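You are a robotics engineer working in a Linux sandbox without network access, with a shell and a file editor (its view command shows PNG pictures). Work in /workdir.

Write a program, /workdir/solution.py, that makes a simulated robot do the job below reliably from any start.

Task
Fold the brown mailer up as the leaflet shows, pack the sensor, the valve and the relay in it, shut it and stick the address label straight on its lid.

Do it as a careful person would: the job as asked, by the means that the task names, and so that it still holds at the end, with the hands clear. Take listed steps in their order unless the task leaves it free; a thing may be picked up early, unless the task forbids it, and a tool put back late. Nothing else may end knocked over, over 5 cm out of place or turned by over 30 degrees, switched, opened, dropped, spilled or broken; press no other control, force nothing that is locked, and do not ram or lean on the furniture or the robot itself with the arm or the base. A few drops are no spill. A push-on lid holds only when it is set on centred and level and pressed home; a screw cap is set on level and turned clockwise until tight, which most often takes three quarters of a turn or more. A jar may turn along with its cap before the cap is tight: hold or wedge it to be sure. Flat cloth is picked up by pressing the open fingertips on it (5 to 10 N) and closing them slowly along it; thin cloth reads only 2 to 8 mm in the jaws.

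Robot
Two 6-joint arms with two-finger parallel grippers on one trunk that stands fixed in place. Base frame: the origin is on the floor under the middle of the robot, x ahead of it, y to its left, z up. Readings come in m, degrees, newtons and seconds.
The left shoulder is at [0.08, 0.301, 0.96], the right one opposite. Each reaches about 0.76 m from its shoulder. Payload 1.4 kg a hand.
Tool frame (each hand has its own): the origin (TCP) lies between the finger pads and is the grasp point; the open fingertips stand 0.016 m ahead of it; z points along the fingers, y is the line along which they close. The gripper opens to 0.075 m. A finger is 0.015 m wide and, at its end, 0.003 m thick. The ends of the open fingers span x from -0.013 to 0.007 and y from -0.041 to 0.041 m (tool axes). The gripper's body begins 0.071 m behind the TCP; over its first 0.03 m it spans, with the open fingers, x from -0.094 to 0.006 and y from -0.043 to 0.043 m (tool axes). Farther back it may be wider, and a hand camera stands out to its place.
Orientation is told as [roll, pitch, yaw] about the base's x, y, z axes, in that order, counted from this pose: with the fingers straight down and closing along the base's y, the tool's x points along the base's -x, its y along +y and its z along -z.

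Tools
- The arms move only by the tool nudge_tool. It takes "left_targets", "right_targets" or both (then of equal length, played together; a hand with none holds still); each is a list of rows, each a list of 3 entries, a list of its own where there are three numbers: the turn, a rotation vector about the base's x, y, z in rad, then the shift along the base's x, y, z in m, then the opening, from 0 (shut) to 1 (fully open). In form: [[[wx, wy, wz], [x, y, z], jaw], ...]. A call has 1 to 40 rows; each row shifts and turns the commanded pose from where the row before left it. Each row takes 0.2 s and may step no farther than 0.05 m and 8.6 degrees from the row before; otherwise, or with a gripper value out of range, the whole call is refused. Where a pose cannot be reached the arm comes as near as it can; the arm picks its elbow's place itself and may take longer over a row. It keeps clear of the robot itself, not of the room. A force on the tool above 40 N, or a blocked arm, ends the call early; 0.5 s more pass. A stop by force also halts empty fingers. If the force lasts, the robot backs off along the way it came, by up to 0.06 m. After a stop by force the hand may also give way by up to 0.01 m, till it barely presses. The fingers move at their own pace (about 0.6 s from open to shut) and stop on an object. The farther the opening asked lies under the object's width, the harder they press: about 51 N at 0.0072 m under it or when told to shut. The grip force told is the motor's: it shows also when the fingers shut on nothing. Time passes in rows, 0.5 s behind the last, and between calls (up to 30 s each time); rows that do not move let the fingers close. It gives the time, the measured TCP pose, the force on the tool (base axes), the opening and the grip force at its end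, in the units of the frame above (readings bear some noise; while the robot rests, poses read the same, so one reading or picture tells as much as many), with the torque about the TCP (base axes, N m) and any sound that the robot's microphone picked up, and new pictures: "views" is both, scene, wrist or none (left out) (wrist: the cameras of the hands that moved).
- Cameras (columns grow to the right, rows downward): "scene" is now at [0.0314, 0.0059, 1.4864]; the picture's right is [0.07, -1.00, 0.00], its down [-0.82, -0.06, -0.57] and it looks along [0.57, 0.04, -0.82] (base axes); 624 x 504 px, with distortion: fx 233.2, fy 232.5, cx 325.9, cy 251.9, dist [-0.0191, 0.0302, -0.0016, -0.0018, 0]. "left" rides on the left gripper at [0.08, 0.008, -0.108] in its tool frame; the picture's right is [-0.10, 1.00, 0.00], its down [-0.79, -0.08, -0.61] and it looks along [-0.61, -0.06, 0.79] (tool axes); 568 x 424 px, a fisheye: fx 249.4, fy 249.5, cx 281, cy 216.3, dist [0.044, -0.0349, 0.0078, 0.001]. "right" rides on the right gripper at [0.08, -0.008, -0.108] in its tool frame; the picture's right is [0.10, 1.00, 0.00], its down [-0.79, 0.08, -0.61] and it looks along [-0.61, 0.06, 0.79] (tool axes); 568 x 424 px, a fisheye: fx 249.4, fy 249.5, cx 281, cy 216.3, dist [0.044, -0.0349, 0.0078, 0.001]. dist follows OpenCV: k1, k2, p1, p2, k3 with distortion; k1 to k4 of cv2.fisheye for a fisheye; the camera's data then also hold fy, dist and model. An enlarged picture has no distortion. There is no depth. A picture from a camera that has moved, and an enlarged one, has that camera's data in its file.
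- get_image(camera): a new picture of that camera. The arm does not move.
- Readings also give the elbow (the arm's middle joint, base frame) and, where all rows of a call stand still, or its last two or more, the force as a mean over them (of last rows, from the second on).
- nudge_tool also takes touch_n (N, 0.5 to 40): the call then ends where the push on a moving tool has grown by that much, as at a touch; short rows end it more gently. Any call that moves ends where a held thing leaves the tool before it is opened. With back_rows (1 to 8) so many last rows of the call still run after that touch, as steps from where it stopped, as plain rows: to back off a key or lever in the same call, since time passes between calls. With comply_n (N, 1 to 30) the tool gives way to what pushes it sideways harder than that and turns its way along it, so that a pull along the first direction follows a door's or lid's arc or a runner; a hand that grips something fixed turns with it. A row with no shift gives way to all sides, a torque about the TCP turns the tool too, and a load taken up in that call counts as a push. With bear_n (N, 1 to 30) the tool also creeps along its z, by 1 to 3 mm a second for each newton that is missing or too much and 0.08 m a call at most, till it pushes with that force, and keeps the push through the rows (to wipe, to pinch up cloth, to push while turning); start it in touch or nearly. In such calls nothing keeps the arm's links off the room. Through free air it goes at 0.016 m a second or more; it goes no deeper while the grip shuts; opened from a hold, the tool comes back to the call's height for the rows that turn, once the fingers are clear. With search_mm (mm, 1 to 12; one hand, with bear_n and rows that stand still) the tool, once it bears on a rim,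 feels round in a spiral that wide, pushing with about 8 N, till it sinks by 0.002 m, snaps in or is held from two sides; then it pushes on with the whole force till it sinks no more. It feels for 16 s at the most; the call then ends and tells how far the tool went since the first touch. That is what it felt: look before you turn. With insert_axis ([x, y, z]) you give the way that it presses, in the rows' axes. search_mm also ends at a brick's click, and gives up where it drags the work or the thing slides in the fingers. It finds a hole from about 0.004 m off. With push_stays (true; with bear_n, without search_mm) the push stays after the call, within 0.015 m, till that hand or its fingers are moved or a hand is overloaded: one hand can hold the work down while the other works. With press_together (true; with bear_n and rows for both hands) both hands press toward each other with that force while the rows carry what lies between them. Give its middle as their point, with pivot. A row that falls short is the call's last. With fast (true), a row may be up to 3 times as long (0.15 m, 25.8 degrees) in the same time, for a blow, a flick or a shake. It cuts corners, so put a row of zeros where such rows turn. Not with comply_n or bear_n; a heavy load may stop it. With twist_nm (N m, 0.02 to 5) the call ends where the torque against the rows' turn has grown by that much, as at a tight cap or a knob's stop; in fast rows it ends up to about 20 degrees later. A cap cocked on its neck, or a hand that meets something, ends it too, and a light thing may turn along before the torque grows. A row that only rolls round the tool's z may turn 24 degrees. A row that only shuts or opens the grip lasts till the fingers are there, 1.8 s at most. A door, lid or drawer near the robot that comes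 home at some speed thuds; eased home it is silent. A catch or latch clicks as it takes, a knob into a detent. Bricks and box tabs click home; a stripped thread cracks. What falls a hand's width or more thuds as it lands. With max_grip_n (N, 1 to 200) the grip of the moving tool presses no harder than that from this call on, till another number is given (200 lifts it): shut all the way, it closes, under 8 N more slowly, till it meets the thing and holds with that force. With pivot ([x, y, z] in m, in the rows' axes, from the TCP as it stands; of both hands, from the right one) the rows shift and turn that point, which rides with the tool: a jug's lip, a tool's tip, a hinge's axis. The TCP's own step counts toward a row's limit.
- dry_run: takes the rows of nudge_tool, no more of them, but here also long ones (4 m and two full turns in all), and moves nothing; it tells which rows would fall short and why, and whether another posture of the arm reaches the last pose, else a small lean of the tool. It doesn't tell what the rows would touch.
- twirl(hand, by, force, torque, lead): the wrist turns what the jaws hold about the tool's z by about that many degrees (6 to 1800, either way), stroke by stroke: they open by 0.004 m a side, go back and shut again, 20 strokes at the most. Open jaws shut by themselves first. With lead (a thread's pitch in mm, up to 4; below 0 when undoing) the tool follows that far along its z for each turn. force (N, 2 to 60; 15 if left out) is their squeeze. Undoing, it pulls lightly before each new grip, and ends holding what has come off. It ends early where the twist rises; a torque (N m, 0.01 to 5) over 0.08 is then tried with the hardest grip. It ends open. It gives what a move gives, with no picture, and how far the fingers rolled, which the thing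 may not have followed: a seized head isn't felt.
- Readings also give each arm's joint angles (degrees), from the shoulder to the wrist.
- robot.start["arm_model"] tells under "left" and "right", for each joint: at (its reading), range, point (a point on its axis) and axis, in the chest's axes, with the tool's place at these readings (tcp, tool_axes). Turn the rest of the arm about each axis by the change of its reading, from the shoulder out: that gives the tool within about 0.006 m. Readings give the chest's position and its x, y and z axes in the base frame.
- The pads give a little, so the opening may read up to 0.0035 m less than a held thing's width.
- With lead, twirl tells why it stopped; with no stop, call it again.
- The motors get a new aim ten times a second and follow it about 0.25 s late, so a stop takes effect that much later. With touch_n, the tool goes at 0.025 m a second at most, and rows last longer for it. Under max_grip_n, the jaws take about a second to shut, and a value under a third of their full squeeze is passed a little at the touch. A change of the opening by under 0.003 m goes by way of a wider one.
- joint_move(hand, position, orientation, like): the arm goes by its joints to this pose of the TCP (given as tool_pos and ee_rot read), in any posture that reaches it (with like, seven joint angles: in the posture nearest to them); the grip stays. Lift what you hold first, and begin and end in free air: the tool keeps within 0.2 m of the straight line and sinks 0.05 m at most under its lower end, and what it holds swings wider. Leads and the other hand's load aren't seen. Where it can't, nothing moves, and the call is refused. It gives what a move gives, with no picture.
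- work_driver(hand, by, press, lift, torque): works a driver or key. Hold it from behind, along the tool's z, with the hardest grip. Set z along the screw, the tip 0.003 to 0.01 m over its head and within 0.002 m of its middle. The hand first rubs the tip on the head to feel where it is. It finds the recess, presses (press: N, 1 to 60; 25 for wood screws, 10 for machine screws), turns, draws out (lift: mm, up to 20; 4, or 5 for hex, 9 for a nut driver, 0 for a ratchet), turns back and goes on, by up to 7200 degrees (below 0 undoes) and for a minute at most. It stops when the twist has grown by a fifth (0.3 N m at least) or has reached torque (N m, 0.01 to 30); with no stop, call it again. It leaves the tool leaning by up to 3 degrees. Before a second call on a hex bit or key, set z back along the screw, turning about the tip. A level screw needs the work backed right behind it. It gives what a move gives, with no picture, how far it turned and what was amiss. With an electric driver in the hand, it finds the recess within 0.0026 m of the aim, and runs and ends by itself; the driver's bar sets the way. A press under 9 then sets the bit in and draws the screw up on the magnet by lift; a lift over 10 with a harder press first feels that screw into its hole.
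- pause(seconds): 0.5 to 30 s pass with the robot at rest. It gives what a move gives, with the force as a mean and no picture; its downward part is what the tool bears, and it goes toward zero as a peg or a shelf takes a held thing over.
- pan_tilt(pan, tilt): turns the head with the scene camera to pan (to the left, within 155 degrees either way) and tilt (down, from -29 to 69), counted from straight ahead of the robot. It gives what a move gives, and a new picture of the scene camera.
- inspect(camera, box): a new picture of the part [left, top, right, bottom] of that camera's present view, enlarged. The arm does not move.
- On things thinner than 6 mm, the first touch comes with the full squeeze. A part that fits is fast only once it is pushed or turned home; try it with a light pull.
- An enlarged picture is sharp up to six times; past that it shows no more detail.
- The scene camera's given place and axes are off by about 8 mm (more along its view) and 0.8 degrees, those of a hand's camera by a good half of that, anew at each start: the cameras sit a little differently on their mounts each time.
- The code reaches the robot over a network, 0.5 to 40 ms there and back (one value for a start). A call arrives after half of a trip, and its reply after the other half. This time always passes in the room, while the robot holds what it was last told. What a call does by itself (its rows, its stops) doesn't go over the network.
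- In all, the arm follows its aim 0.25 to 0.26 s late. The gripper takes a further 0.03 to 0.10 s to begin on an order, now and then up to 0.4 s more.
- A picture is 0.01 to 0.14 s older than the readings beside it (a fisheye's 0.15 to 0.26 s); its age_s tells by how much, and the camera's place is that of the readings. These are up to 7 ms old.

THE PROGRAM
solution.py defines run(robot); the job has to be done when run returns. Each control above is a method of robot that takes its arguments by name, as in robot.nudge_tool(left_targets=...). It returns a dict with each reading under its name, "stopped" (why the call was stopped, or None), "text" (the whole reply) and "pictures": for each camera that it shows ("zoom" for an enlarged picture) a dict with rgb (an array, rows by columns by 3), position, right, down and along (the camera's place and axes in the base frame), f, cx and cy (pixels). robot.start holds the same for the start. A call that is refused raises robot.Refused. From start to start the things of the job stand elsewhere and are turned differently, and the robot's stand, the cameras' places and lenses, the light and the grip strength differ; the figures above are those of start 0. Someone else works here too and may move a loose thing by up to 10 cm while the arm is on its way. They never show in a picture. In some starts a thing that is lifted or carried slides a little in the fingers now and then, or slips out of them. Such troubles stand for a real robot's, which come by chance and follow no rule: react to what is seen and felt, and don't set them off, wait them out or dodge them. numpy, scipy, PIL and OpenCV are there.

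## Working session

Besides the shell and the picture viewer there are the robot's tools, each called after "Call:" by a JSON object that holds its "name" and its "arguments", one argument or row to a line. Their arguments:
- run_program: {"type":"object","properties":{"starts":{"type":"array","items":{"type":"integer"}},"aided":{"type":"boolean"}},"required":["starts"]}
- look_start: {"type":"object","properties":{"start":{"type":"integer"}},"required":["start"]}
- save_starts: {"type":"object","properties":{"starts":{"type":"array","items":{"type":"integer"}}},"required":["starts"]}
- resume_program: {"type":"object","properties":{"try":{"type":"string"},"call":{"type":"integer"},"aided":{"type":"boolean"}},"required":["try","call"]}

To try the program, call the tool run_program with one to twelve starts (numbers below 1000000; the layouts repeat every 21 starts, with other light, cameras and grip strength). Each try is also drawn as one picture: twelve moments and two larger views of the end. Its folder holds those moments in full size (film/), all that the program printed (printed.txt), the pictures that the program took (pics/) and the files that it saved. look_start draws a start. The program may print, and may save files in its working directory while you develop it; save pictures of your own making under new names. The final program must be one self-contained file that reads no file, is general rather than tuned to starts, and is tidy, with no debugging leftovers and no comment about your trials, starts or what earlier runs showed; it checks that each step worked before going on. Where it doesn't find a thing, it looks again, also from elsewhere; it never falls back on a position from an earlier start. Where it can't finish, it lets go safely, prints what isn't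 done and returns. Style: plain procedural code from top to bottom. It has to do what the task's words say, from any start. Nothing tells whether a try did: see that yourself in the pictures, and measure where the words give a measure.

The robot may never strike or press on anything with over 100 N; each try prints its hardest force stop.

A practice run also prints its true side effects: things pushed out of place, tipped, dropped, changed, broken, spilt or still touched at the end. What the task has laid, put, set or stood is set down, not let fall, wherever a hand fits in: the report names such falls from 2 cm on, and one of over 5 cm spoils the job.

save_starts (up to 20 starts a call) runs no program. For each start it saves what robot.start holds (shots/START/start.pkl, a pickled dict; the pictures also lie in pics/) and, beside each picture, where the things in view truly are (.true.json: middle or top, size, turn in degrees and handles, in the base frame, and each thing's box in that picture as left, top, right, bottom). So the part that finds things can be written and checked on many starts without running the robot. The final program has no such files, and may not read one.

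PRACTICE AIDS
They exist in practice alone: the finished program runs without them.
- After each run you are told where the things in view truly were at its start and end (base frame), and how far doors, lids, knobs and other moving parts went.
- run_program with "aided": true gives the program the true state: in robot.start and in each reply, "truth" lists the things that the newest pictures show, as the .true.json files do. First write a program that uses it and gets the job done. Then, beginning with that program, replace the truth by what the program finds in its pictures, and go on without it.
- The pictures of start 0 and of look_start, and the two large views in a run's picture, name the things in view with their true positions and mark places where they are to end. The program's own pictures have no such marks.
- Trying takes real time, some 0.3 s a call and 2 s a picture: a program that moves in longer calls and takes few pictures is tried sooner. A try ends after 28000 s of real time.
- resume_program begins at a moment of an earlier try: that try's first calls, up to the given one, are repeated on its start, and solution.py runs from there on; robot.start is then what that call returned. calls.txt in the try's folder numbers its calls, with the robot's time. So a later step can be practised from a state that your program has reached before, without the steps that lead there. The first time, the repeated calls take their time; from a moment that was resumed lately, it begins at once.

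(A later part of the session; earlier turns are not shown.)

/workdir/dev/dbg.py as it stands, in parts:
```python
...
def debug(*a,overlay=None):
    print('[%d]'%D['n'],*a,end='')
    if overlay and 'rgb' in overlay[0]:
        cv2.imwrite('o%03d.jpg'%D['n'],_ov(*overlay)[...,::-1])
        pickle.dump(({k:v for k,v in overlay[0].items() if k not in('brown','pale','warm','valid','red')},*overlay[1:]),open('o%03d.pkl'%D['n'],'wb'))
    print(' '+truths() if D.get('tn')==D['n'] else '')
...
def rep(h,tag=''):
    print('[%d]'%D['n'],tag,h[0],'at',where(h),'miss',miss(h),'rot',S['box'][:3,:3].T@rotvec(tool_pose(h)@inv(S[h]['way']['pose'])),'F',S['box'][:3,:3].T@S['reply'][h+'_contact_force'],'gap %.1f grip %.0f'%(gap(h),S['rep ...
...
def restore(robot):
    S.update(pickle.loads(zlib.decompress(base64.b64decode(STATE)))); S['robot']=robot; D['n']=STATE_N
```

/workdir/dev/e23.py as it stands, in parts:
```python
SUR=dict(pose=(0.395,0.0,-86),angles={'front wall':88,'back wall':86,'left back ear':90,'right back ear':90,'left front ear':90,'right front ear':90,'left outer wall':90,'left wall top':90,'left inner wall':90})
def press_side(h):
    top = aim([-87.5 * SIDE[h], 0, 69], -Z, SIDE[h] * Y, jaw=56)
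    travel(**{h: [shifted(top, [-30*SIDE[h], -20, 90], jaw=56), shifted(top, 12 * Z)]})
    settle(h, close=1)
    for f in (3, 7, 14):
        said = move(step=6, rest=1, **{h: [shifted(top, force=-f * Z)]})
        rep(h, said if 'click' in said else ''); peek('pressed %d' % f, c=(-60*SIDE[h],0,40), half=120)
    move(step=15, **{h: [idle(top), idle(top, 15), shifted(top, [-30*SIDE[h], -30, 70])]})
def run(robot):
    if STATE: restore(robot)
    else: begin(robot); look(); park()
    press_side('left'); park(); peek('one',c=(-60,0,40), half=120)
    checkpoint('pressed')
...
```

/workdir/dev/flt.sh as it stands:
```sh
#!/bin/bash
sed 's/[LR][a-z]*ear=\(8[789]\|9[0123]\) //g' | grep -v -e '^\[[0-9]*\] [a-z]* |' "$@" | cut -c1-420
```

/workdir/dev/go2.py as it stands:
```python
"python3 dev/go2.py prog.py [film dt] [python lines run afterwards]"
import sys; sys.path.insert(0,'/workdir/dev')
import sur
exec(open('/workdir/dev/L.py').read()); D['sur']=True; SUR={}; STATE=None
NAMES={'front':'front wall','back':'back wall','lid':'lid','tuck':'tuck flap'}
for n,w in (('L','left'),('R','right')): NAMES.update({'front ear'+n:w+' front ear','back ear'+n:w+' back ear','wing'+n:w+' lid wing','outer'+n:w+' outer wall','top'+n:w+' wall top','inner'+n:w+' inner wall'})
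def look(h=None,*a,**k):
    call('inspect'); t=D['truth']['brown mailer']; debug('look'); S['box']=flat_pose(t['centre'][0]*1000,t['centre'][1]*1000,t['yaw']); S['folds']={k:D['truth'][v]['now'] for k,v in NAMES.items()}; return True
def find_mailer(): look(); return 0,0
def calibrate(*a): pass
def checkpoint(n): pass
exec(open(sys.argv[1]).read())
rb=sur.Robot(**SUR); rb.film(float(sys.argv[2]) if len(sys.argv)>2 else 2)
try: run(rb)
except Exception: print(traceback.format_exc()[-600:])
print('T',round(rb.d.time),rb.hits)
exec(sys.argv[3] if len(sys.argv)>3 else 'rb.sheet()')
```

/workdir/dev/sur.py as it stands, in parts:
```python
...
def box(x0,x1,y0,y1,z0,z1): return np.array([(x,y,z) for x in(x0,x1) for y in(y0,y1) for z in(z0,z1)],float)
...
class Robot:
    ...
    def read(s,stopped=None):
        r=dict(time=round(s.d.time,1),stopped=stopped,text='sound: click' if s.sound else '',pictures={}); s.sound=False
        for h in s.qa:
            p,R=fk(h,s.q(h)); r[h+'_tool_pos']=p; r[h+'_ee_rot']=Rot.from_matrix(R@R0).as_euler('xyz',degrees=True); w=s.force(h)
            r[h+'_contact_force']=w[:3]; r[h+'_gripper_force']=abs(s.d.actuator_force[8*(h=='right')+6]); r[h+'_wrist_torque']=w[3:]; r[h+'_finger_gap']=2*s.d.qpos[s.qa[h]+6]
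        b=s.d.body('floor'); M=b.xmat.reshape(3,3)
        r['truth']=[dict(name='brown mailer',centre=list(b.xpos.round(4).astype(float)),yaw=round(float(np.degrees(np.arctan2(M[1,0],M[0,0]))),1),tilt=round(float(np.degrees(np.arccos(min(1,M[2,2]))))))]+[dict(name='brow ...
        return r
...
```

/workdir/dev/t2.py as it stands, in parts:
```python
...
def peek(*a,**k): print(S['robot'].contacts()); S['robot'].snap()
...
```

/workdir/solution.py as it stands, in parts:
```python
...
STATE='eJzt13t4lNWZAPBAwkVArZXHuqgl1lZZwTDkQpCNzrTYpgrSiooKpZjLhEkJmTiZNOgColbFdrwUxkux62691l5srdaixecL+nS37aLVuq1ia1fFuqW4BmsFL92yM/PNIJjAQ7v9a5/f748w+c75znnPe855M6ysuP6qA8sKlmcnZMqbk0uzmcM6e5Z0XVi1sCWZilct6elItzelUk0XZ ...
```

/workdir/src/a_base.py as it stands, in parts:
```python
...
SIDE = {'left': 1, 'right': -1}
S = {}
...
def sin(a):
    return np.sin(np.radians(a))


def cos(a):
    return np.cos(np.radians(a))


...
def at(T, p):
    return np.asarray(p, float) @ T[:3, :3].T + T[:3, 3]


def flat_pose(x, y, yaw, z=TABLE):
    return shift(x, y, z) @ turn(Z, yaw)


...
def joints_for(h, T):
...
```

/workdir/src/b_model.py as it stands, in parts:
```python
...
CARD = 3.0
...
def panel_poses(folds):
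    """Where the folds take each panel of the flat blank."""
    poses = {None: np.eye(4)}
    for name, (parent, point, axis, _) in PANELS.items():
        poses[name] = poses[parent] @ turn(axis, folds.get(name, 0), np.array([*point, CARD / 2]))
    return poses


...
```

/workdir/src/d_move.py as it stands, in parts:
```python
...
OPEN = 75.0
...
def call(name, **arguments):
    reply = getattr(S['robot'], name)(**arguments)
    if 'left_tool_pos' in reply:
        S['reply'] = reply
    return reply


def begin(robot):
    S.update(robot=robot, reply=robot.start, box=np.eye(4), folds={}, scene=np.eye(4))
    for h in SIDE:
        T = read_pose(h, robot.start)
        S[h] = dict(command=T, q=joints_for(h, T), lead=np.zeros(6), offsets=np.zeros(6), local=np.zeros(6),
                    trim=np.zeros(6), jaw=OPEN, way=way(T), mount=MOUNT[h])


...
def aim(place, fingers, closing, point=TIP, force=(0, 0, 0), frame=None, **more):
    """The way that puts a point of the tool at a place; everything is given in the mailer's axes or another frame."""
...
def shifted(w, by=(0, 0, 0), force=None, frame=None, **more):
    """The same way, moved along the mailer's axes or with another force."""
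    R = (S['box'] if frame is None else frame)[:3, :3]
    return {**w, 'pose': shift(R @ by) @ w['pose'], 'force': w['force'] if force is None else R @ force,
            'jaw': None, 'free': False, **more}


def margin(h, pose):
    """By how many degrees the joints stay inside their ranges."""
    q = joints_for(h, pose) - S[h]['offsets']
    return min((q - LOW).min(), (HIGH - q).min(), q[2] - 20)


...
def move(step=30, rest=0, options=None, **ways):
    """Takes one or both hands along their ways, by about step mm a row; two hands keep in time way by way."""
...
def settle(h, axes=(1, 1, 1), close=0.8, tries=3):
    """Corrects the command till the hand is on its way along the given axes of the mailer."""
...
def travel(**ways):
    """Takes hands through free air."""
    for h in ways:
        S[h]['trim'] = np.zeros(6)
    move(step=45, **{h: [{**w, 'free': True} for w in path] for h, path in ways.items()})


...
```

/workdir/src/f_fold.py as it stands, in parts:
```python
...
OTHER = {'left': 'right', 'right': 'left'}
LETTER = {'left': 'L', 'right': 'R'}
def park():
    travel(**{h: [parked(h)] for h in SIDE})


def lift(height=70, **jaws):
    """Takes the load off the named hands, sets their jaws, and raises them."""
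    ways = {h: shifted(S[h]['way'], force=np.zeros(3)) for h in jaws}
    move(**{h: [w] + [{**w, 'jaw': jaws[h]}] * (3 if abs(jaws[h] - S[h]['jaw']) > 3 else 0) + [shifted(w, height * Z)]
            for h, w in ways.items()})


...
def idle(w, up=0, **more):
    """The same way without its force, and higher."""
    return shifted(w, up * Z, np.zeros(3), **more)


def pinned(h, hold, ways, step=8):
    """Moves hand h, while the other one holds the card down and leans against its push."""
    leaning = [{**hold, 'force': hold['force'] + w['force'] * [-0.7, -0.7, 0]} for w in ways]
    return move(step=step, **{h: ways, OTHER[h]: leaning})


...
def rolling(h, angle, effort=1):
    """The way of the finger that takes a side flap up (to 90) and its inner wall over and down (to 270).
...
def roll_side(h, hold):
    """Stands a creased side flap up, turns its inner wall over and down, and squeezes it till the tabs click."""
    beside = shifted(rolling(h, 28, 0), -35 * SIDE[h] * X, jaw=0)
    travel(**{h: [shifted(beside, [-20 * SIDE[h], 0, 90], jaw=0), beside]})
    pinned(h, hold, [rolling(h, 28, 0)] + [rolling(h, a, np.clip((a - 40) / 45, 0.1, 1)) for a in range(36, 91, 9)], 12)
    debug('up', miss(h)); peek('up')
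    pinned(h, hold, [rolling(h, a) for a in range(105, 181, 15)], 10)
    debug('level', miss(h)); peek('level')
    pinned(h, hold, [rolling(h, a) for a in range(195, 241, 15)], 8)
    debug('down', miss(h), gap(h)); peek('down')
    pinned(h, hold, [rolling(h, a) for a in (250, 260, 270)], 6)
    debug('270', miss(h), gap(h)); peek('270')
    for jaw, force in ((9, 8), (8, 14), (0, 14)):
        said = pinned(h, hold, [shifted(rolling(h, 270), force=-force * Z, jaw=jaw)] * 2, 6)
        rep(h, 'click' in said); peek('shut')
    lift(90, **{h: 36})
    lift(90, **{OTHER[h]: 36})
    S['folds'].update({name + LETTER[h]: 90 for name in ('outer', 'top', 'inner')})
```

View /workdir/scratch/m.png

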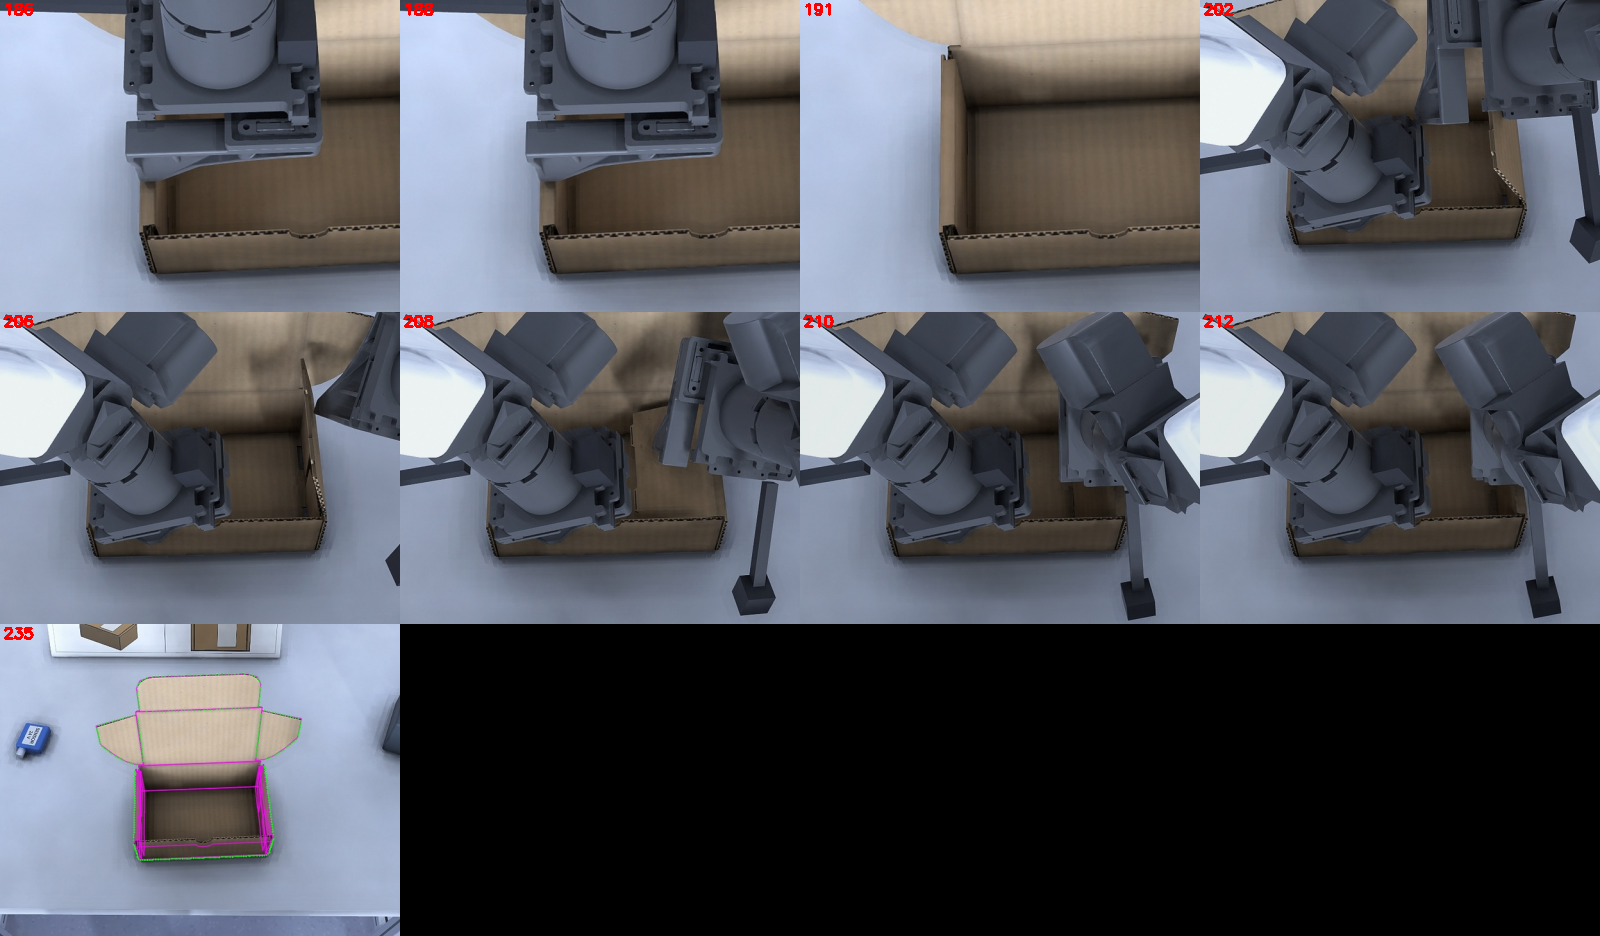

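```bash
cd /workdir; python3 - <<'E'
s=open('/workdir/src/f_fold.py').read()
old=s[s.index("    for jaw, force in ((9, 8)"):s.index("    lift(90, **{h: 36})\n    lift(90, **{OTHER")]
s=s.replace(old,"""    pinned(h, hold, [shifted(rolling(h, 270), force=-8 * Z, jaw=9), shifted(rolling(h, 270), force=-14 * Z, jaw=0)], 6)
    rep(h, 'squeezed')
""")
s+='''

def press_side(h):
    """Presses a rolled wall down from above; tells whether its tabs clicked."""
    top = aim([-87.5 * SIDE[h], 0, 69], -Z, SIDE[h] * Y, jaw=56)
    above = shifted(top, [-30 * SIDE[h], -30, 70], jaw=56)
    travel(**{h: [above, shifted(top, 12 * Z)]})
    settle(h, close=1)
    said = move(step=6, rest=2, **{h: [shifted(top, force=-3 * Z), shifted(top, force=-20 * Z)]})
    move(step=15, **{h: [idle(top), idle(top, 15), above]})
    return 'click' in said
'''
open('/workdir/src/f_fold.py','w').write(s)
E
cat > src/h_lid.py <<'E'


# ---------------------------------------------------------------- shutting the lid

def panel(name, **folds):
    """The pose of a panel, as it would be with these folds."""
    return S['box'] @ panel_poses({**S['folds'], **folds})[name]


def backed(w, by, **more):
    """The same way, drawn back along the fingers."""
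    return shifted(w, -by * Z, np.zeros(3), frame=w['pose'], **more)


def on_wing(h, angle, down=0):
    """The way that pinches a wing of the upright lid."""
    s, name = SIDE[h], 'wing' + LETTER[h]
    w = aim([-116 * s, 196, CARD / 2], [s * sin(50), -cos(50), 0], -s * Z, frame=panel(name, **{name: angle}), jaw=0)
    return {**w, 'force': -down * Z}


def round_wing(h, angle, effort=1):
    """The way of one finger on a wing's outer face, while the other one comes behind the lid."""
    s = SIDE[h]
    along, normal = -s * X * cos(angle) + Z * sin(angle), s * X * sin(angle) + Z * cos(angle)
    place = [-82.7 * s, 196, CARD / 2] + 42 * along - 2 * normal
    jaw = place[2] + np.interp(angle, [90, 125], [12, 0])
    force = effort * np.interp(angle, [50, 100, 130, 170], [0, 5, 5, 0]) * s * X
    return aim(place, [s * sin(60), -cos(60), 0], -s * Z, [-6, -s * jaw / 2, 16], force, panel('lid'), jaw=jaw)


def crease_wings():
    """Turns both wings in at once, and then squeezes them flat onto the lid so that they stay square to it."""
    travel(**{h: [shifted(backed(on_wing(h, 0), 60), [-40 * SIDE[h], 0, 20], jaw=40), backed(on_wing(h, 0), 45)] for h in SIDE})
    move(step=12, **{h: [backed(on_wing(h, 0), 0)] for h in SIDE})
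    for h in SIDE:
        settle(h, close=2, tries=2)
    move(rest=2, **{h: [on_wing(h, 0)] for h in SIDE})
    rep('left', 'pinch'); rep('right', 'pinch'); peek('pinch', c=(0, 40, 110), half=200)
    move(step=12, **{h: [on_wing(h, a, 3) for a in range(0, 106, 15)] for h in SIDE})
    rep('left', 'turned'); rep('right', 'turned'); peek('turned', c=(0, 40, 110), half=200)
    move(step=15, **{h: [on_wing(h, a) for a in (85, 68, 50)] + [backed(on_wing(h, 50), 0, jaw=30)] * 2
                     + [backed(on_wing(h, 50), 50)] for h in SIDE})
    S['folds'].update(wingL=51, wingR=51)
    travel(**{h: [shifted(round_wing(h, 50, 0), [-45 * SIDE[h], 0, 20], jaw=45)] for h in SIDE})
    debug('let go')
    move(step=9, **{h: [round_wing(h, a) for a in range(45, 151, 15)] for h in SIDE})
    rep('left', 'swept'); rep('right', 'swept'); peek('swept', c=(0, 40, 110), half=200)
    move(step=9, rest=2, **{h: [round_wing(h, 165), {**round_wing(h, 178), 'jaw': 0}] for h in SIDE})
    rep('left', 'flat'); rep('right', 'flat'); peek('flat', c=(0, 40, 110), half=200)
    move(step=14, **{h: [round_wing(h, a, 0) for a in range(165, 74, -15)]
                     + [shifted(round_wing(h, 75, 0), [-60 * SIDE[h], 0, 30])] for h in SIDE})
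    S['folds'].update(wingL=92, wingR=92)


def on_tuck(h, angle, down=0):
    """The way that pinches the tuck flap of the upright lid."""
    s = SIDE[h]
    w = aim([-25 * s, 274, CARD / 2], [s * sin(38), -cos(38), 0], -s * Z, frame=panel('tuck', tuck=angle), jaw=0)
    return {**w, 'force': -down * Z}


def crease_tuck(h):
    travel(**{h: [backed(on_tuck(h, 0), 55, jaw=40)]})
    move(step=12, **{h: [backed(on_tuck(h, 0), 0)]})
    settle(h, close=2, tries=2)
    move(rest=2, **{h: [on_tuck(h, 0)]})
    rep(h, 'pinch')
    move(step=10, **{h: [on_tuck(h, a, 7) for a in range(0, 106, 15)]})
    rep(h, 'turned'); peek('turned', c=(0, 40, 110), half=200)
    move(step=15, **{h: [on_tuck(h, a) for a in (85, 68, 50)] + [backed(on_tuck(h, 50), 0, jaw=30)] * 2
                     + [backed(on_tuck(h, 50), 55)]})
    S['folds']['tuck'] = 51
E
cat > dev/e24.py <<'E'
A={'front wall':90,'back wall':84}
for n in('left','right'): A.update({n+' '+k:90 for k in('back ear','front ear','outer wall','wall top','inner wall')})
SUR=dict(pose=(0.39,0.0,-87),angles=A)
def run(robot):
    if STATE: restore(robot)
    else: begin(robot); look(); park()
    look(moved=4,unsure={'back':3,'lid':3})
    crease_wings(); park(); look(moved=10,unsure={'lid':5,'wingL':8,'wingR':8}); checkpoint('wings')
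    crease_tuck('left'); park(); look(moved=10,unsure={'lid':8,'tuck':10}); checkpoint('tuck')
E
cat dev/L.py; python3 dev/go2.py dev/e24.py 1 "rb.sheet(views=((20,20),),n=30,cols=6,W=260,H=220,sc=520,c=(0.40,0,0.90))" | sed 's/[LR]outer=90 [LR]walltop=9. [LR]inner=9. //g' | dev/flt.sh -e xxxx
```

```text
import glob,pickle,time,sys,json
for f in sorted(glob.glob('/workdir/src/[a-y]_*.py'))+['/workdir/dev/dbg.py']: exec(compile(open(f).read(),f,'exec'))
np.set_printoptions(precision=2,suppress=True,linewidth=200)
[6] pinch l at [-118.58   78.49  135.91] miss [-2.58  3.38 -1.64] rot [0.42 0.7  0.63] F [-1.62  0.61  3.93] gap 0.1 grip 51
[6] pinch r at [118.51  77.46 140.84] miss [2.51 2.35 3.29] rot [ 0.47 -0.57 -0.72] F [ 0.54  2.81 -0.99] gap -0.3 grip 50
[8] turned l at [-78.99  48.92 140.59] miss [-4.91  5.75 -0.77] rot [-4.43 -4.27 -3.75] F [-14.95  -0.95  11.05] gap 3.5 grip 51
[8] turned r at [ 79.26  54.43 147.18] miss [ 5.18 11.26  5.82] rot [-2.41  6.38  3.07] F [16.05 -2.33 11.88] gap 4.5 grip 51
[11] let go | front=90 back=84 Llidwing=45 Rlidwing=48 box[-4. 25.  2.] y5 t0
[12] swept l at [-76.67  81.04 138.43] miss [-29.35  28.5   -1.81] rot [3.32 4.58 5.67] F [-16.18  -3.31   7.48] gap 24.6 grip 2
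[12] swept r at [ 70.3   59.86 140.5 ] miss [22.98  7.33  0.26] rot [-0.57 -3.28 -3.33] F [13.75 -5.86  7.45] gap 24.1 grip 1
[14] flat l at [-77.11 104.68 137.35] miss [-36.32  33.01  -0.61] rot [3.58 5.38 6.8 ] F [-14.62  -2.46   7.81] gap 1.8 grip 51
[14] flat r at [ 71.7   75.9  136.93] miss [30.9   4.23 -1.03] rot [-1.75 -4.39 -3.91] F [13.13 -6.24  8.15] gap -2.5 grip 33
[21] pinch l at [-23.73  84.04 214.75] miss [ 1.27  1.07 -0.41] rot [ 0.02 -0.19  0.33] F [-0.89  0.37  3.37] gap 1.6 grip 51
[22] turned l at [-35.14  57.24 168.54] miss [-10.14  12.78  -6.6 ] rot [-2.41  0.7   3.88] F [-6.76 -3.79 14.2 ] gap 1.5 grip 51
T 52 {'LIMIT right q4': (1.5, 5), 'left finger / left lid wing': (27.6, 9), 'right finger / right lid wing': (32.4, 8), 'GUARD left j5/right j5': (64.3, 13), 'left j5 / right j5': (32.7, 13), 'GUARD left j5/right j45': (18.2, 13), 'GUARD left j5/right wrist': (6.4, 13), 'GUARD left j45/right j5': (18.3, 13), 'GUARD left j45/right j45': (12.9, 13), 'lid / right finger': (0.7, 26), 'left finger / tuck flap': (18.5, 45)
```

View /workdir/scratch/m.png

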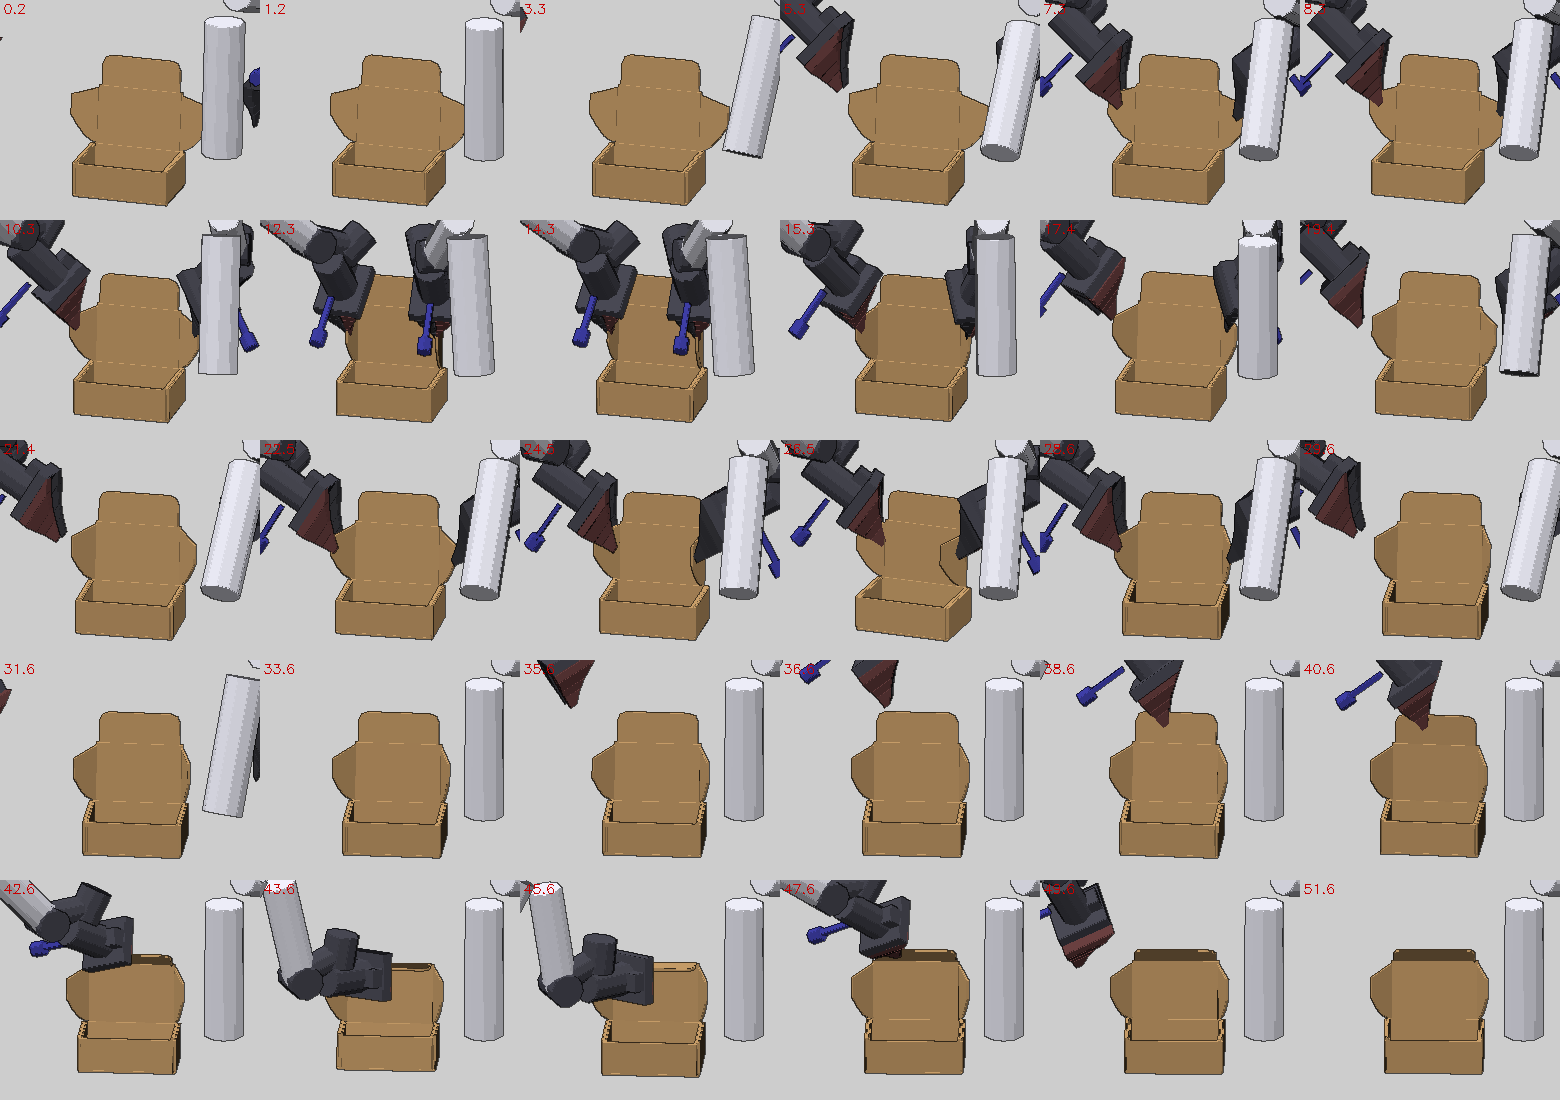

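```bash
cd /workdir; python3 - <<'E'
s=open('/workdir/src/h_lid.py').read()
s=s.replace("[s * sin(50), -cos(50), 0], -s * Z, frame=panel(name","[s * sin(62), -cos(62), 0], -s * Z, frame=panel(name").replace("[-116 * s, 196, CARD / 2]","[-116 * s, 194, CARD / 2]")
a=s.index("    move(step=12, **{h: [on_wing(h, a, 3)"); b=s.index("    move(step=9, **{h: [round_wing(h, a) for")
s=s[:a]+'''    angles = [(a, a) for a in (0, 20, 40)] + [(a, 40) for a in (60, 80, 100, 115, 115, 100, 80, 60)]
    move(step=14, **{h: [on_wing(h, pair[i], 5) for pair in angles[:8]] for i, h in enumerate(SIDE)})
    rep('left', 'turned'); rep('right', 'turned'); peek('turned', c=(0, 40, 110), half=200)
    angles = angles[8:] + [(55, a) for a in (60, 80, 100, 115, 115, 100, 80, 55)]
    move(step=14, **{h: [on_wing(h, pair[i], 5) for pair in angles] for i, h in enumerate(SIDE)})
    rep('left', 'back'); rep('right', 'back')
    move(step=15, **{h: [on_wing(h, 55)] + [backed(on_wing(h, 55), 0, jaw=30)] * 2 + [backed(on_wing(h, 55), 50)] for h in SIDE})
    S['folds'].update(wingL=55, wingR=55)
    travel(**{h: [shifted(round_wing(h, 50, 0), [-60 * SIDE[h], 0, 20], jaw=45)] for h in SIDE})
    look(moved=6, unsure={'lid': 4, 'wingL': 6, 'wingR': 6})
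'''+s[b:]
open('/workdir/src/h_lid.py','w').write(s)
E
cat > dev/fl2.sh <<'E'
#!/bin/bash
sed -E 's/[LR](outer|walltop|inner|frontear|backear)=(7[6-9]|8.|9.|10[0-3]) //g' | grep -v -e '^left_' -e '^right_' -e '^chest' -e '^head' -e '^time' -e 'joints allow' | cut -c1-${1:-330}
E
chmod +x dev/fl2.sh
python3 dev/go2.py dev/e24.py 1 "rb.sheet(views=((10,30),),n=30,cols=6,W=260,H=220,sc=520,c=(0.40,0,0.90))" | dev/fl2.sh 600
```

```text
[1] look | front=90 back=83 box[390.   0. 742.] y-87 t0
[3] look | front=90 back=83 box[-0.  1.  2.] y0 t0
[6] pinch l at [-116.     74.87  135.47] miss [ 0.    0.   -0.09] rot [-0.01  0.02  0.01] F [ 1.08  4.01 -2.75] gap 1.8 grip 51
[6] pinch r at [115.97  75.04 135.61] miss [-0.03  0.17  0.05] rot [ 0.02  0.01 -0.04] F [-0.51  4.25 -3.27] gap 1.7 grip 51
[7] pinch | front=90 back=83 box[-4.  0.  2.] y0 t0
[8] turned l at [-70.33  45.42 135.73] miss [-1.71  0.52 -3.41] rot [-0.06 -0.62  0.79] F [-3.9  -2.41  7.39] gap 1.8 grip 51
[8] turned r at [112.58  54.81 136.22] miss [ 4.38  1.2  -1.88] rot [ 1.   -1.71 -0.54] F [-1.08  4.18  1.82] gap 1.6 grip 51
[9] turned | front=90 back=82 lid=4 Llidwing=113 Rlidwing=42 box[0. 5. 2.] y2 t1
[10] back l at [-105.92   50.97  133.89] miss [-4.12  3.18 -4.91] rot [ 0.84  1.92 -0.7 ] F [0.04 0.28 5.79] gap 1.6 grip 51
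[10] back r at [102.9   45.44 135.6 ] miss [ 1.1  -2.35 -3.19] rot [ 0.31 -1.86  1.33] F [ 2.   -7.87 10.16] gap 1.6 grip 51
[13] look | front=90 back=84 Llidwing=56 Rlidwing=56 box[-6. 12.  2.] y3 t0
[14] swept l at [-56.6   56.36 140.07] miss [-9.27  4.68 -0.11] rot [-0.11  1.22  1.57] F [-11.05  -4.87   5.9 ] gap 24.5 grip 2
[14] swept r at [ 62.97  57.18 139.6 ] miss [15.64  5.5  -0.58] rot [ 0.11 -2.23 -1.89] F [10.16 -5.04  5.3 ] gap 25.0 grip 5
[15] swept | front=90 back=82 lid=2 Llidwing=144 Rlidwing=127 box[-3.  3.  2.] y0 t0
[16] flat l at [-54.82  76.47 137.57] miss [-14.02   5.64  -0.46] rot [0.82 1.61 1.19] F [-9.91 -4.73  6.41] gap 2.1 grip 51
[16] flat r at [ 62.53  77.41 137.41] miss [21.73  6.58 -0.62] rot [ 0.51 -2.72 -2.02] F [ 8.95 -4.43  5.46] gap 2.4 grip 51
[17] flat | front=90 back=82 lid=2 Llidwing=180 Rlidwing=180 box[-4.  4.  1.] y0 t0
[20] look | front=90 back=84 Llidwing=94 Rlidwing=94 box[-7.  1.  1.] y-2 t0
[23] pinch l at [-25.17  82.9  214.82] miss [-0.17 -0.06 -0.34] rot [-0.04  0.13  0.14] F [ 1.3   3.14 -1.97] gap 1.6 grip 51
[24] turned l at [-39.72  62.88 163.62] miss [-14.72  18.42 -11.52] rot [-3.96  0.67  5.3 ] F [-5.86 -2.59 16.1 ] gap 1.5 grip 51
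[25] turned | front=90 back=82 lid=6 tuckflap=116 Llidwing=94 Rlidwing=94 box[-12. -26.  20.] y6 t19
[28] look | front=90 back=84 tuckflap=58 Llidwing=94 Rlidwing=94 box[-5. 11.  2.] y6 t0
T 60 {'LIMIT right q4': (1.5, 5), 'left finger / left lid wing': (16.4, 14), 'right finger / right lid wing': (108.0, 9), 'left finger / lid': (12.5, 33), 'lid / right finger': (11.1, 32), 'LIMIT left q4': (2.0, 53), 'left finger / tuck flap': (21.7, 52), 'BODY left j4': (0.9, 51)}
```

```bash
cd /workdir; cat > scratch/t.py <<'E'
exec(open('/workdir/dev/L.py').read())
for h in SIDE: S[h]=dict(offsets=np.zeros(6))
for bx,yaw in ((370,-90),(390,-90),(415,-90),(390,-84),(390,-96)):
  S['box']=flat_pose(bx,0,yaw); S['folds']={'back':84}
  print('box',bx,yaw)
  for sl in (25,40,55):
    o=[]
    for a in (0,60,90,105):
        w=aim([-35,274,1.5],[sin(sl),-cos(sl),0],-Z,frame=panel('tuck',tuck=a)); q=joints_for('left',w['pose'])
        o.append('%d: m%.0f q4 %.0f wx %.0f'%(a,margin('left',w['pose']),q[3],at(w['pose'],[-44,0,-166])[0]))
    print('  tuck',sl,o)
  for sl in (62,70,78):
    o=[]
    for h in SIDE:
      s=SIDE[h]; name='wing'+LETTER[h]
      for a,b in ((0,45),(0,0),(115,0)):
        w=backed(aim([-116*s,194,1.5],[s*sin(sl),-cos(sl),0],-s*Z,frame=panel(name,**{name:a})),b); q=joints_for(h,w['pose'])
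        o.append('%d: m%.0f q4 %.0f q5 %.0f'%(a,margin(h,w['pose']),q[3],q[4]))
    print('  wing',sl,o)
E
python3 scratch/t.py
```

```text
box 370 -90
  tuck 25 ['0: m1 q4 87 wx 471', '60: m42 q4 -12 wx 271', '90: m6 q4 -82 wx 230', '105: m-28 q4 -116 wx 232']
  tuck 40 ['0: m20 q4 68 wx 469', '60: m35 q4 -24 wx 284', '90: m-0 q4 -88 wx 246', '105: m-31 q4 -119 wx 248']
  tuck 55 ['0: m35 q4 51 wx 466', '60: m31 q4 -34 wx 306', '90: m-3 q4 -91 wx 273', '105: m-29 q4 -117 wx 275']
  wing 62 ['0: m26 q4 61 q5 28', '0: m26 q4 45 q5 28', '115: m34 q4 30 q5 144', '0: m26 q4 61 q5 28', '0: m26 q4 45 q5 28', '115: m34 q4 30 q5 144']
  wing 70 ['0: m18 q4 64 q5 20', '0: m18 q4 41 q5 20', '115: m25 q4 23 q5 153', '0: m18 q4 64 q5 20', '0: m18 q4 41 q5 20', '115: m25 q4 23 q5 153']
  wing 78 ['0: m9 q4 73 q5 13', '0: m10 q4 38 q5 12', '115: m18 q4 12 q5 160', '0: m9 q4 73 q5 13', '0: m10 q4 38 q5 12', '115: m18 q4 12 q5 160']
box 390 -90
  tuck 25 ['0: m-10 q4 98 wx 491', '60: m45 q4 -13 wx 291', '90: m8 q4 -80 wx 250', '105: m-25 q4 -113 wx 252']
  tuck 40 ['0: m15 q4 73 wx 489', '60: m38 q4 -23 wx 304', '90: m2 q4 -86 wx 266', '105: m-27 q4 -115 wx 268']
  tuck 55 ['0: m34 q4 54 wx 486', '60: m35 q4 -33 wx 326', '90: m-0 q4 -88 wx 293', '105: m-25 q4 -113 wx 295']
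  wing 62 ['0: m24 q4 64 q5 28', '0: m26 q4 48 q5 28', '115: m34 q4 28 q5 144', '0: m24 q4 64 q5 28', '0: m26 q4 48 q5 28', '115: m34 q4 28 q5 144']
  wing 70 ['0: m18 q4 67 q5 20', '0: m18 q4 45 q5 20', '115: m26 q4 19 q5 152', '0: m18 q4 67 q5 20', '0: m18 q4 45 q5 20', '115: m26 q4 19 q5 152']
  wing 78 ['0: m10 q4 75 q5 13', '0: m10 q4 41 q5 12', '115: m19 q4 6 q5 159', '0: m10 q4 75 q5 13', '0: m10 q4 41 q5 12', '115: m19 q4 6 q5 159']
box 415 -90
  tuck 25 ['0: m-9 q4 97 wx 516', '60: m50 q4 -12 wx 316', '90: m10 q4 -78 wx 275', '105: m-21 q4 -109 wx 277']
  tuck 40 ['0: m5 q4 83 wx 514', '60: m43 q4 -22 wx 329', '90: m5 q4 -83 wx 291', '105: m-22 q4 -110 wx 293']
  tuck 55 ['0: m28 q4 60 wx 511', '60: m40 q4 -32 wx 351', '90: m3 q4 -85 wx 318', '105: m-20 q4 -108 wx 320']
  wing 62 ['0: m19 q4 69 q5 28', '0: m26 q4 53 q5 28', '115: m35 q4 26 q5 143', '0: m19 q4 69 q5 28', '0: m26 q4 53 q5 28', '115: m35 q4 26 q5 143']
  wing 70 ['0: m17 q4 71 q5 20', '0: m18 q4 49 q5 20', '115: m28 q4 15 q5 150', '0: m17 q4 71 q5 20', '0: m18 q4 49 q5 20', '115: m28 q4 15 q5 150']
  wing 78 ['0: m9 q4 79 q5 13', '0: m10 q4 46 q5 12', '115: m20 q4 -0 q5 158', '0: m9 q4 79 q5 13', '0: m10 q4 46 q5 12', '115: m20 q4 -0 q5 158']
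box 390 -84
  tuck 25 ['0: m1 q4 87 wx 483', '60: m47 q4 -11 wx 284', '90: m10 q4 -78 wx 244', '105: m-24 q4 -112 wx 245']
  tuck 40 ['0: m24 q4 64 wx 476', '60: m37 q4 -24 wx 292', '90: m2 q4 -86 wx 255', '105: m-27 q4 -115 wx 256']
  tuck 55 ['0: m37 q4 44 wx 469', '60: m32 q4 -36 wx 310', '90: m-2 q4 -90 wx 277', '105: m-26 q4 -114 wx 278']
  wing 62 ['0: m26 q4 49 q5 28', '0: m27 q4 33 q5 29', '115: m32 q4 40 q5 146', '0: m8 q4 80 q5 29', '0: m24 q4 64 q5 28', '115: m37 q4 18 q5 141']
  wing 70 ['0: m18 q4 47 q5 20', '0: m19 q4 24 q5 21', '115: m24 q4 35 q5 154', '0: m2 q4 86 q5 22', '0: m18 q4 66 q5 20', '115: m30 q4 5 q5 148']
  wing 78 ['0: m10 q4 47 q5 12', '0: m11 q4 10 q5 13', '115: m16 q4 29 q5 162', '0: m-11 q4 99 q5 15', '0: m11 q4 73 q5 13', '115: m23 q4 -12 q5 155']
box 390 -96
  tuck 25 ['0: m-12 q4 100 wx 498', '60: m45 q4 -13 wx 299', '90: m7 q4 -81 wx 259', '105: m-25 q4 -113 wx 260']
  tuck 40 ['0: m4 q4 84 wx 501', '60: m40 q4 -22 wx 317', '90: m2 q4 -86 wx 279', '105: m-26 q4 -114 wx 281']
  tuck 55 ['0: m21 q4 67 wx 502', '60: m38 q4 -30 wx 343', '90: m2 q4 -86 wx 310', '105: m-23 q4 -111 wx 312']
  wing 62 ['0: m8 q4 80 q5 29', '0: m24 q4 64 q5 28', '115: m37 q4 18 q5 141', '0: m26 q4 49 q5 28', '0: m27 q4 33 q5 29', '115: m32 q4 40 q5 146']
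  wing 70 ['0: m2 q4 86 q5 22', '0: m18 q4 66 q5 20', '115: m30 q4 5 q5 148', '0: m18 q4 47 q5 20', '0: m19 q4 24 q5 21', '115: m24 q4 35 q5 154']
  wing 78 ['0: m-11 q4 99 q5 15', '0: m11 q4 73 q5 13', '115: m23 q4 -12 q5 155', '0: m10 q4 47 q5 12', '0: m11 q4 10 q5 13', '115: m16 q4 29 q5 162']
```

```bash
cd /workdir; python3 - <<'E'
s=open('/workdir/src/h_lid.py').read()
s=s[:s.index("def on_tuck(")]+'''def on_rim(h):
    """The way of shut fingers that hold the box down by the top of a side wall."""
    s = SIDE[h]
    return aim([-90.5 * s, -32, 69.5], [s * sin(42), 0.25, -cos(42)], -X, [0, -2.5 * s, 16], -14 * Z, jaw=0)


def on_tuck(h, angle):
    """The way that pinches the tuck flap of the upright lid."""
    s = SIDE[h]
    return aim([-30 * s, 274, CARD / 2], [s * sin(45), -cos(45), 0], -s * Z, frame=panel('tuck', tuck=angle), jaw=0)


def crease_tuck(h):
    """Bends the tuck flap forward, and returns the way of the other hand, which holds the box."""
    g = OTHER[h]
    hold = on_rim(g)
    travel(**{h: [backed(on_tuck(h, 0), 55, jaw=40)], g: [backed(hold, 70, jaw=0), idle(hold, 12)]})
    settle(g, close=1)
    move(step=10, **{h: [backed(on_tuck(h, 0), 0)], g: [idle(hold), hold]})
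    settle(h, close=2, tries=2)
    move(rest=2, **{h: [on_tuck(h, 0)]})
    rep(h, 'pinch'); rep(g, 'hold')
    top = max(a for a in range(60, 106, 2) if margin(h, on_tuck(h, a)['pose']) > 1)
    pinned(h, hold, [shifted(on_tuck(h, a), force=min(a / 15, 1.5) * Y) for a in np.linspace(0, top, 7)], 10)
    rep(h, 'turned'); peek('turned', c=(0, 40, 110), half=200)
    rest = 0.56 * top - 8
    pinned(h, hold, [on_tuck(h, a) for a in np.linspace(top, rest, 4)] + [backed(on_tuck(h, rest), 0, jaw=30)] * 2
           + [backed(on_tuck(h, rest), 55)], 15)
    S['folds']['tuck'] = rest
    return hold


def on_corner(h, lid, tuck, force=(0, 0, 0), clear=0):
    """The way of one fingertip on the tuck flap and the other one on the lid; lid is counted from upright."""
    s = SIDE[h]
    poses = panel_poses({**S['folds'], 'lid': lid + 90 - S['folds']['back'], 'tuck': tuck})
    front, rear = at(poses['tuck'], [-30 * s, 279, -0.5]), at(poses['lid'], [-30 * s, 209, -0.5])
    lean = max(np.degrees(np.arctan2(*(rear - front)[:0:-1])), 0)
    closing = Y * cos(lean) + Z * sin(lean)
    jaw = min((rear - front) @ closing + clear, OPEN)
    return aim(front, 0.6 * s * X + Y * sin(lean) - Z * cos(lean), s * closing, [6, -s * jaw / 2, 16], force, jaw=jaw)


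def shut_lid(h, hold):
    """Bends the tuck flap in, swings the lid down till the flap is behind the front wall, and presses the lid home."""
    lid, tuck = S['folds']['back'] + S['folds'].get('lid', 0) - 90, S['folds']['tuck']
    first = on_corner(h, lid, tuck, clear=10)
    travel(**{h: [shifted(first, [0, 25, 35], jaw=first['jaw'])]})
    move(step=10, **{h: [shifted(first, [0, 6, 6])]})
    settle(h, close=2, tries=2)
    pinned(h, hold, [first, on_corner(h, lid + 7, tuck + 18, [0, -1.5, -2], 10), on_corner(h, 9, 75, [0, -1, -4.5], 10),
                     on_corner(h, 16, 90, [0, 0, -6], 7), on_corner(h, 25, 102, [0, 0, -6], 2)], 8)
    rep(h, '25'); peek('25', c=(0, 20, 90), half=170)
    pinned(h, hold, [on_corner(h, a, 112, 3 * (-Y * cos(a) - Z * sin(a))) for a in (35, 45, 55)], 8)
    rep(h, '55'); peek('55', c=(0, 20, 90), half=170)
    pinned(h, hold, [on_corner(h, a, 112, 3 * (-Y * cos(a) - Z * sin(a))) for a in (61, 67)], 8)
    rep(h, '67'); peek('67', c=(0, 20, 90), half=170)

    def pressing(lid, lean, force):
        s = SIDE[h]
        place = at(panel_poses({**S['folds'], 'lid': lid + 90 - S['folds']['back']})['lid'], [-30 * s, 209, -0.5])
        return aim(place, 0.6 * s * X + Y * sin(lean) - Z * cos(lean), s * (Y * cos(lean) + Z * sin(lean)),
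                   [6, s * OPEN / 2, 16], force * (-Y * cos(lid) - Z * sin(lid)), jaw=OPEN)

    pinned(h, hold, [pressing(68, 28, 4), pressing(72, 20, 5)], 8)
    rep(h, '72'); peek('72', c=(0, 20, 90), half=170)
    said = pinned(h, hold, [pressing(80, 18, 7), pressing(90, 15, 9), pressing(90, 15, 14)], 6)
    rep(h, '90'); peek('90', c=(0, 20, 90), half=170)
    call('pause', seconds=3)
    lift(70, **{h: OPEN, OTHER[h]: 0})
    S['folds'].update(lid=180 - S['folds']['back'], tuck=90)
'''
open('/workdir/src/h_lid.py','w').write(s)
E
cat > dev/e25.py <<'E'
A={'front wall':90,'back wall':84}
for n in('left','right'): A.update({n+' '+k:90 for k in('back ear','front ear','outer wall','wall top','inner wall')}); A[n+' lid wing']=93
SUR=dict(pose=(0.39,0.0,-88),angles=A)
def run(robot):
    if STATE: restore(robot)
    else: begin(robot); look(); park()
    hold=crease_tuck('left'); debug('tuck')
    shut_lid('left',hold); park(); peek('end')
E
python3 dev/go2.py dev/e25.py 0.7 "rb.sheet(views=((-80,15),),n=30,cols=6,W=260,H=220,sc=640,c=(0.38,0,0.87))" | dev/fl2.sh 600
```

```text
[1] look | front=90 back=84 Llidwing=93 Rlidwing=93 box[390.   0. 741.] y-88 t0
[5] pinch l at [-28.15  85.2  216.72] miss [1.85 2.23 1.56] rot [-0.22 -0.11  1.4 ] F [0.05 1.25 1.85] gap 1.5 grip 51
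[5] hold r at [ 90.39 -32.28  70.79] miss [-0.11 -0.28  1.29] rot [-0.31  0.06 -0.34] F [ 2.1  -0.4  20.74] gap -2.4 grip 34
[6] turned l at [-25.55  41.94 185.41] miss [ 4.45 -2.34  1.13] rot [-0.13 -0.38 -1.19] F [1.21 0.37 2.68] gap 1.6 grip 51
[7] turned | front=90 back=83 lid=5 tuckflap=85 Llidwing=93 Rlidwing=93 box[-2.  7.  1.] y1 t0
[8] tuck | front=90 back=84 tuckflap=41 Llidwing=93 Rlidwing=93 box[-3.  7.  2.] y1 t0
[11] 25 l at [-40.25 -30.81 135.58] miss [-10.25 -15.3  -12.26] rot [-3.57  2.98  0.06] F [ 1.65  1.97 -0.48] gap 49.7 grip 1
[12] 25 | front=90 back=91 lid=46 tuckflap=61 Llidwing=93 Rlidwing=93 box[-16.  30.   1.] y1 t0
[13] 55 l at [-39.89 -54.18  79.91] miss [ -9.89 -15.28 -13.62] rot [-3.53  2.44 -0.46] F [ 3.63  5.83 -4.51] gap 43.2 grip 0
[14] 55 | front=90 back=91 lid=73 tuckflap=50 Llidwing=93 Rlidwing=93 box[-16.  30.   5.] y1 t4
[15] 67 l at [-39.82 -53.19  57.3 ] miss [ -9.82 -10.88 -13.77] rot [-2.72  2.55 -0.32] F [-1.55 -0.01  5.99] gap 43.2 grip 0
[16] 67 | front=90 back=91 lid=83 tuckflap=49 Llidwing=93 Rlidwing=93 box[-16.  30.   5.] y1 t3
[17] 72 l at [-36.55 -22.54  85.17] miss [-6.55 -8.57 -9.1 ] rot [-2.08  1.5   0.08] F [-4.45 -4.3  10.79] gap 75.1 grip 1
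[18] 72 | front=90 back=91 lid=85 tuckflap=41 Llidwing=93 Rlidwing=93 box[-16.  24.  29.] y1 t28
[19] 90 l at [-36.9    0.94  76.32] miss [-6.9  19.69  8.23] rot [3.54 0.5  2.54] F [-4.6  -0.02 19.72] gap 75.4 grip 2
[20] 90 | front=91 back=91 lid=88 tuckflap=38 Llidwing=93 Rlidwing=93 box[-16.  30.  13.] y1 t11
[24] end | front=90 back=87 lid=44 tuckflap=41 Llidwing=93 Rlidwing=93 box[-41.  19.   2.] y-19 t0
T 42 {'left finger / tuck flap': (22.2, 9), 'LIMIT left q4': (1.5, 22), 'LIMIT left q3': (1.5, 22), 'BODY left j4': (13.1, 30), 'BLOCK left': (1.0, 34)}
```

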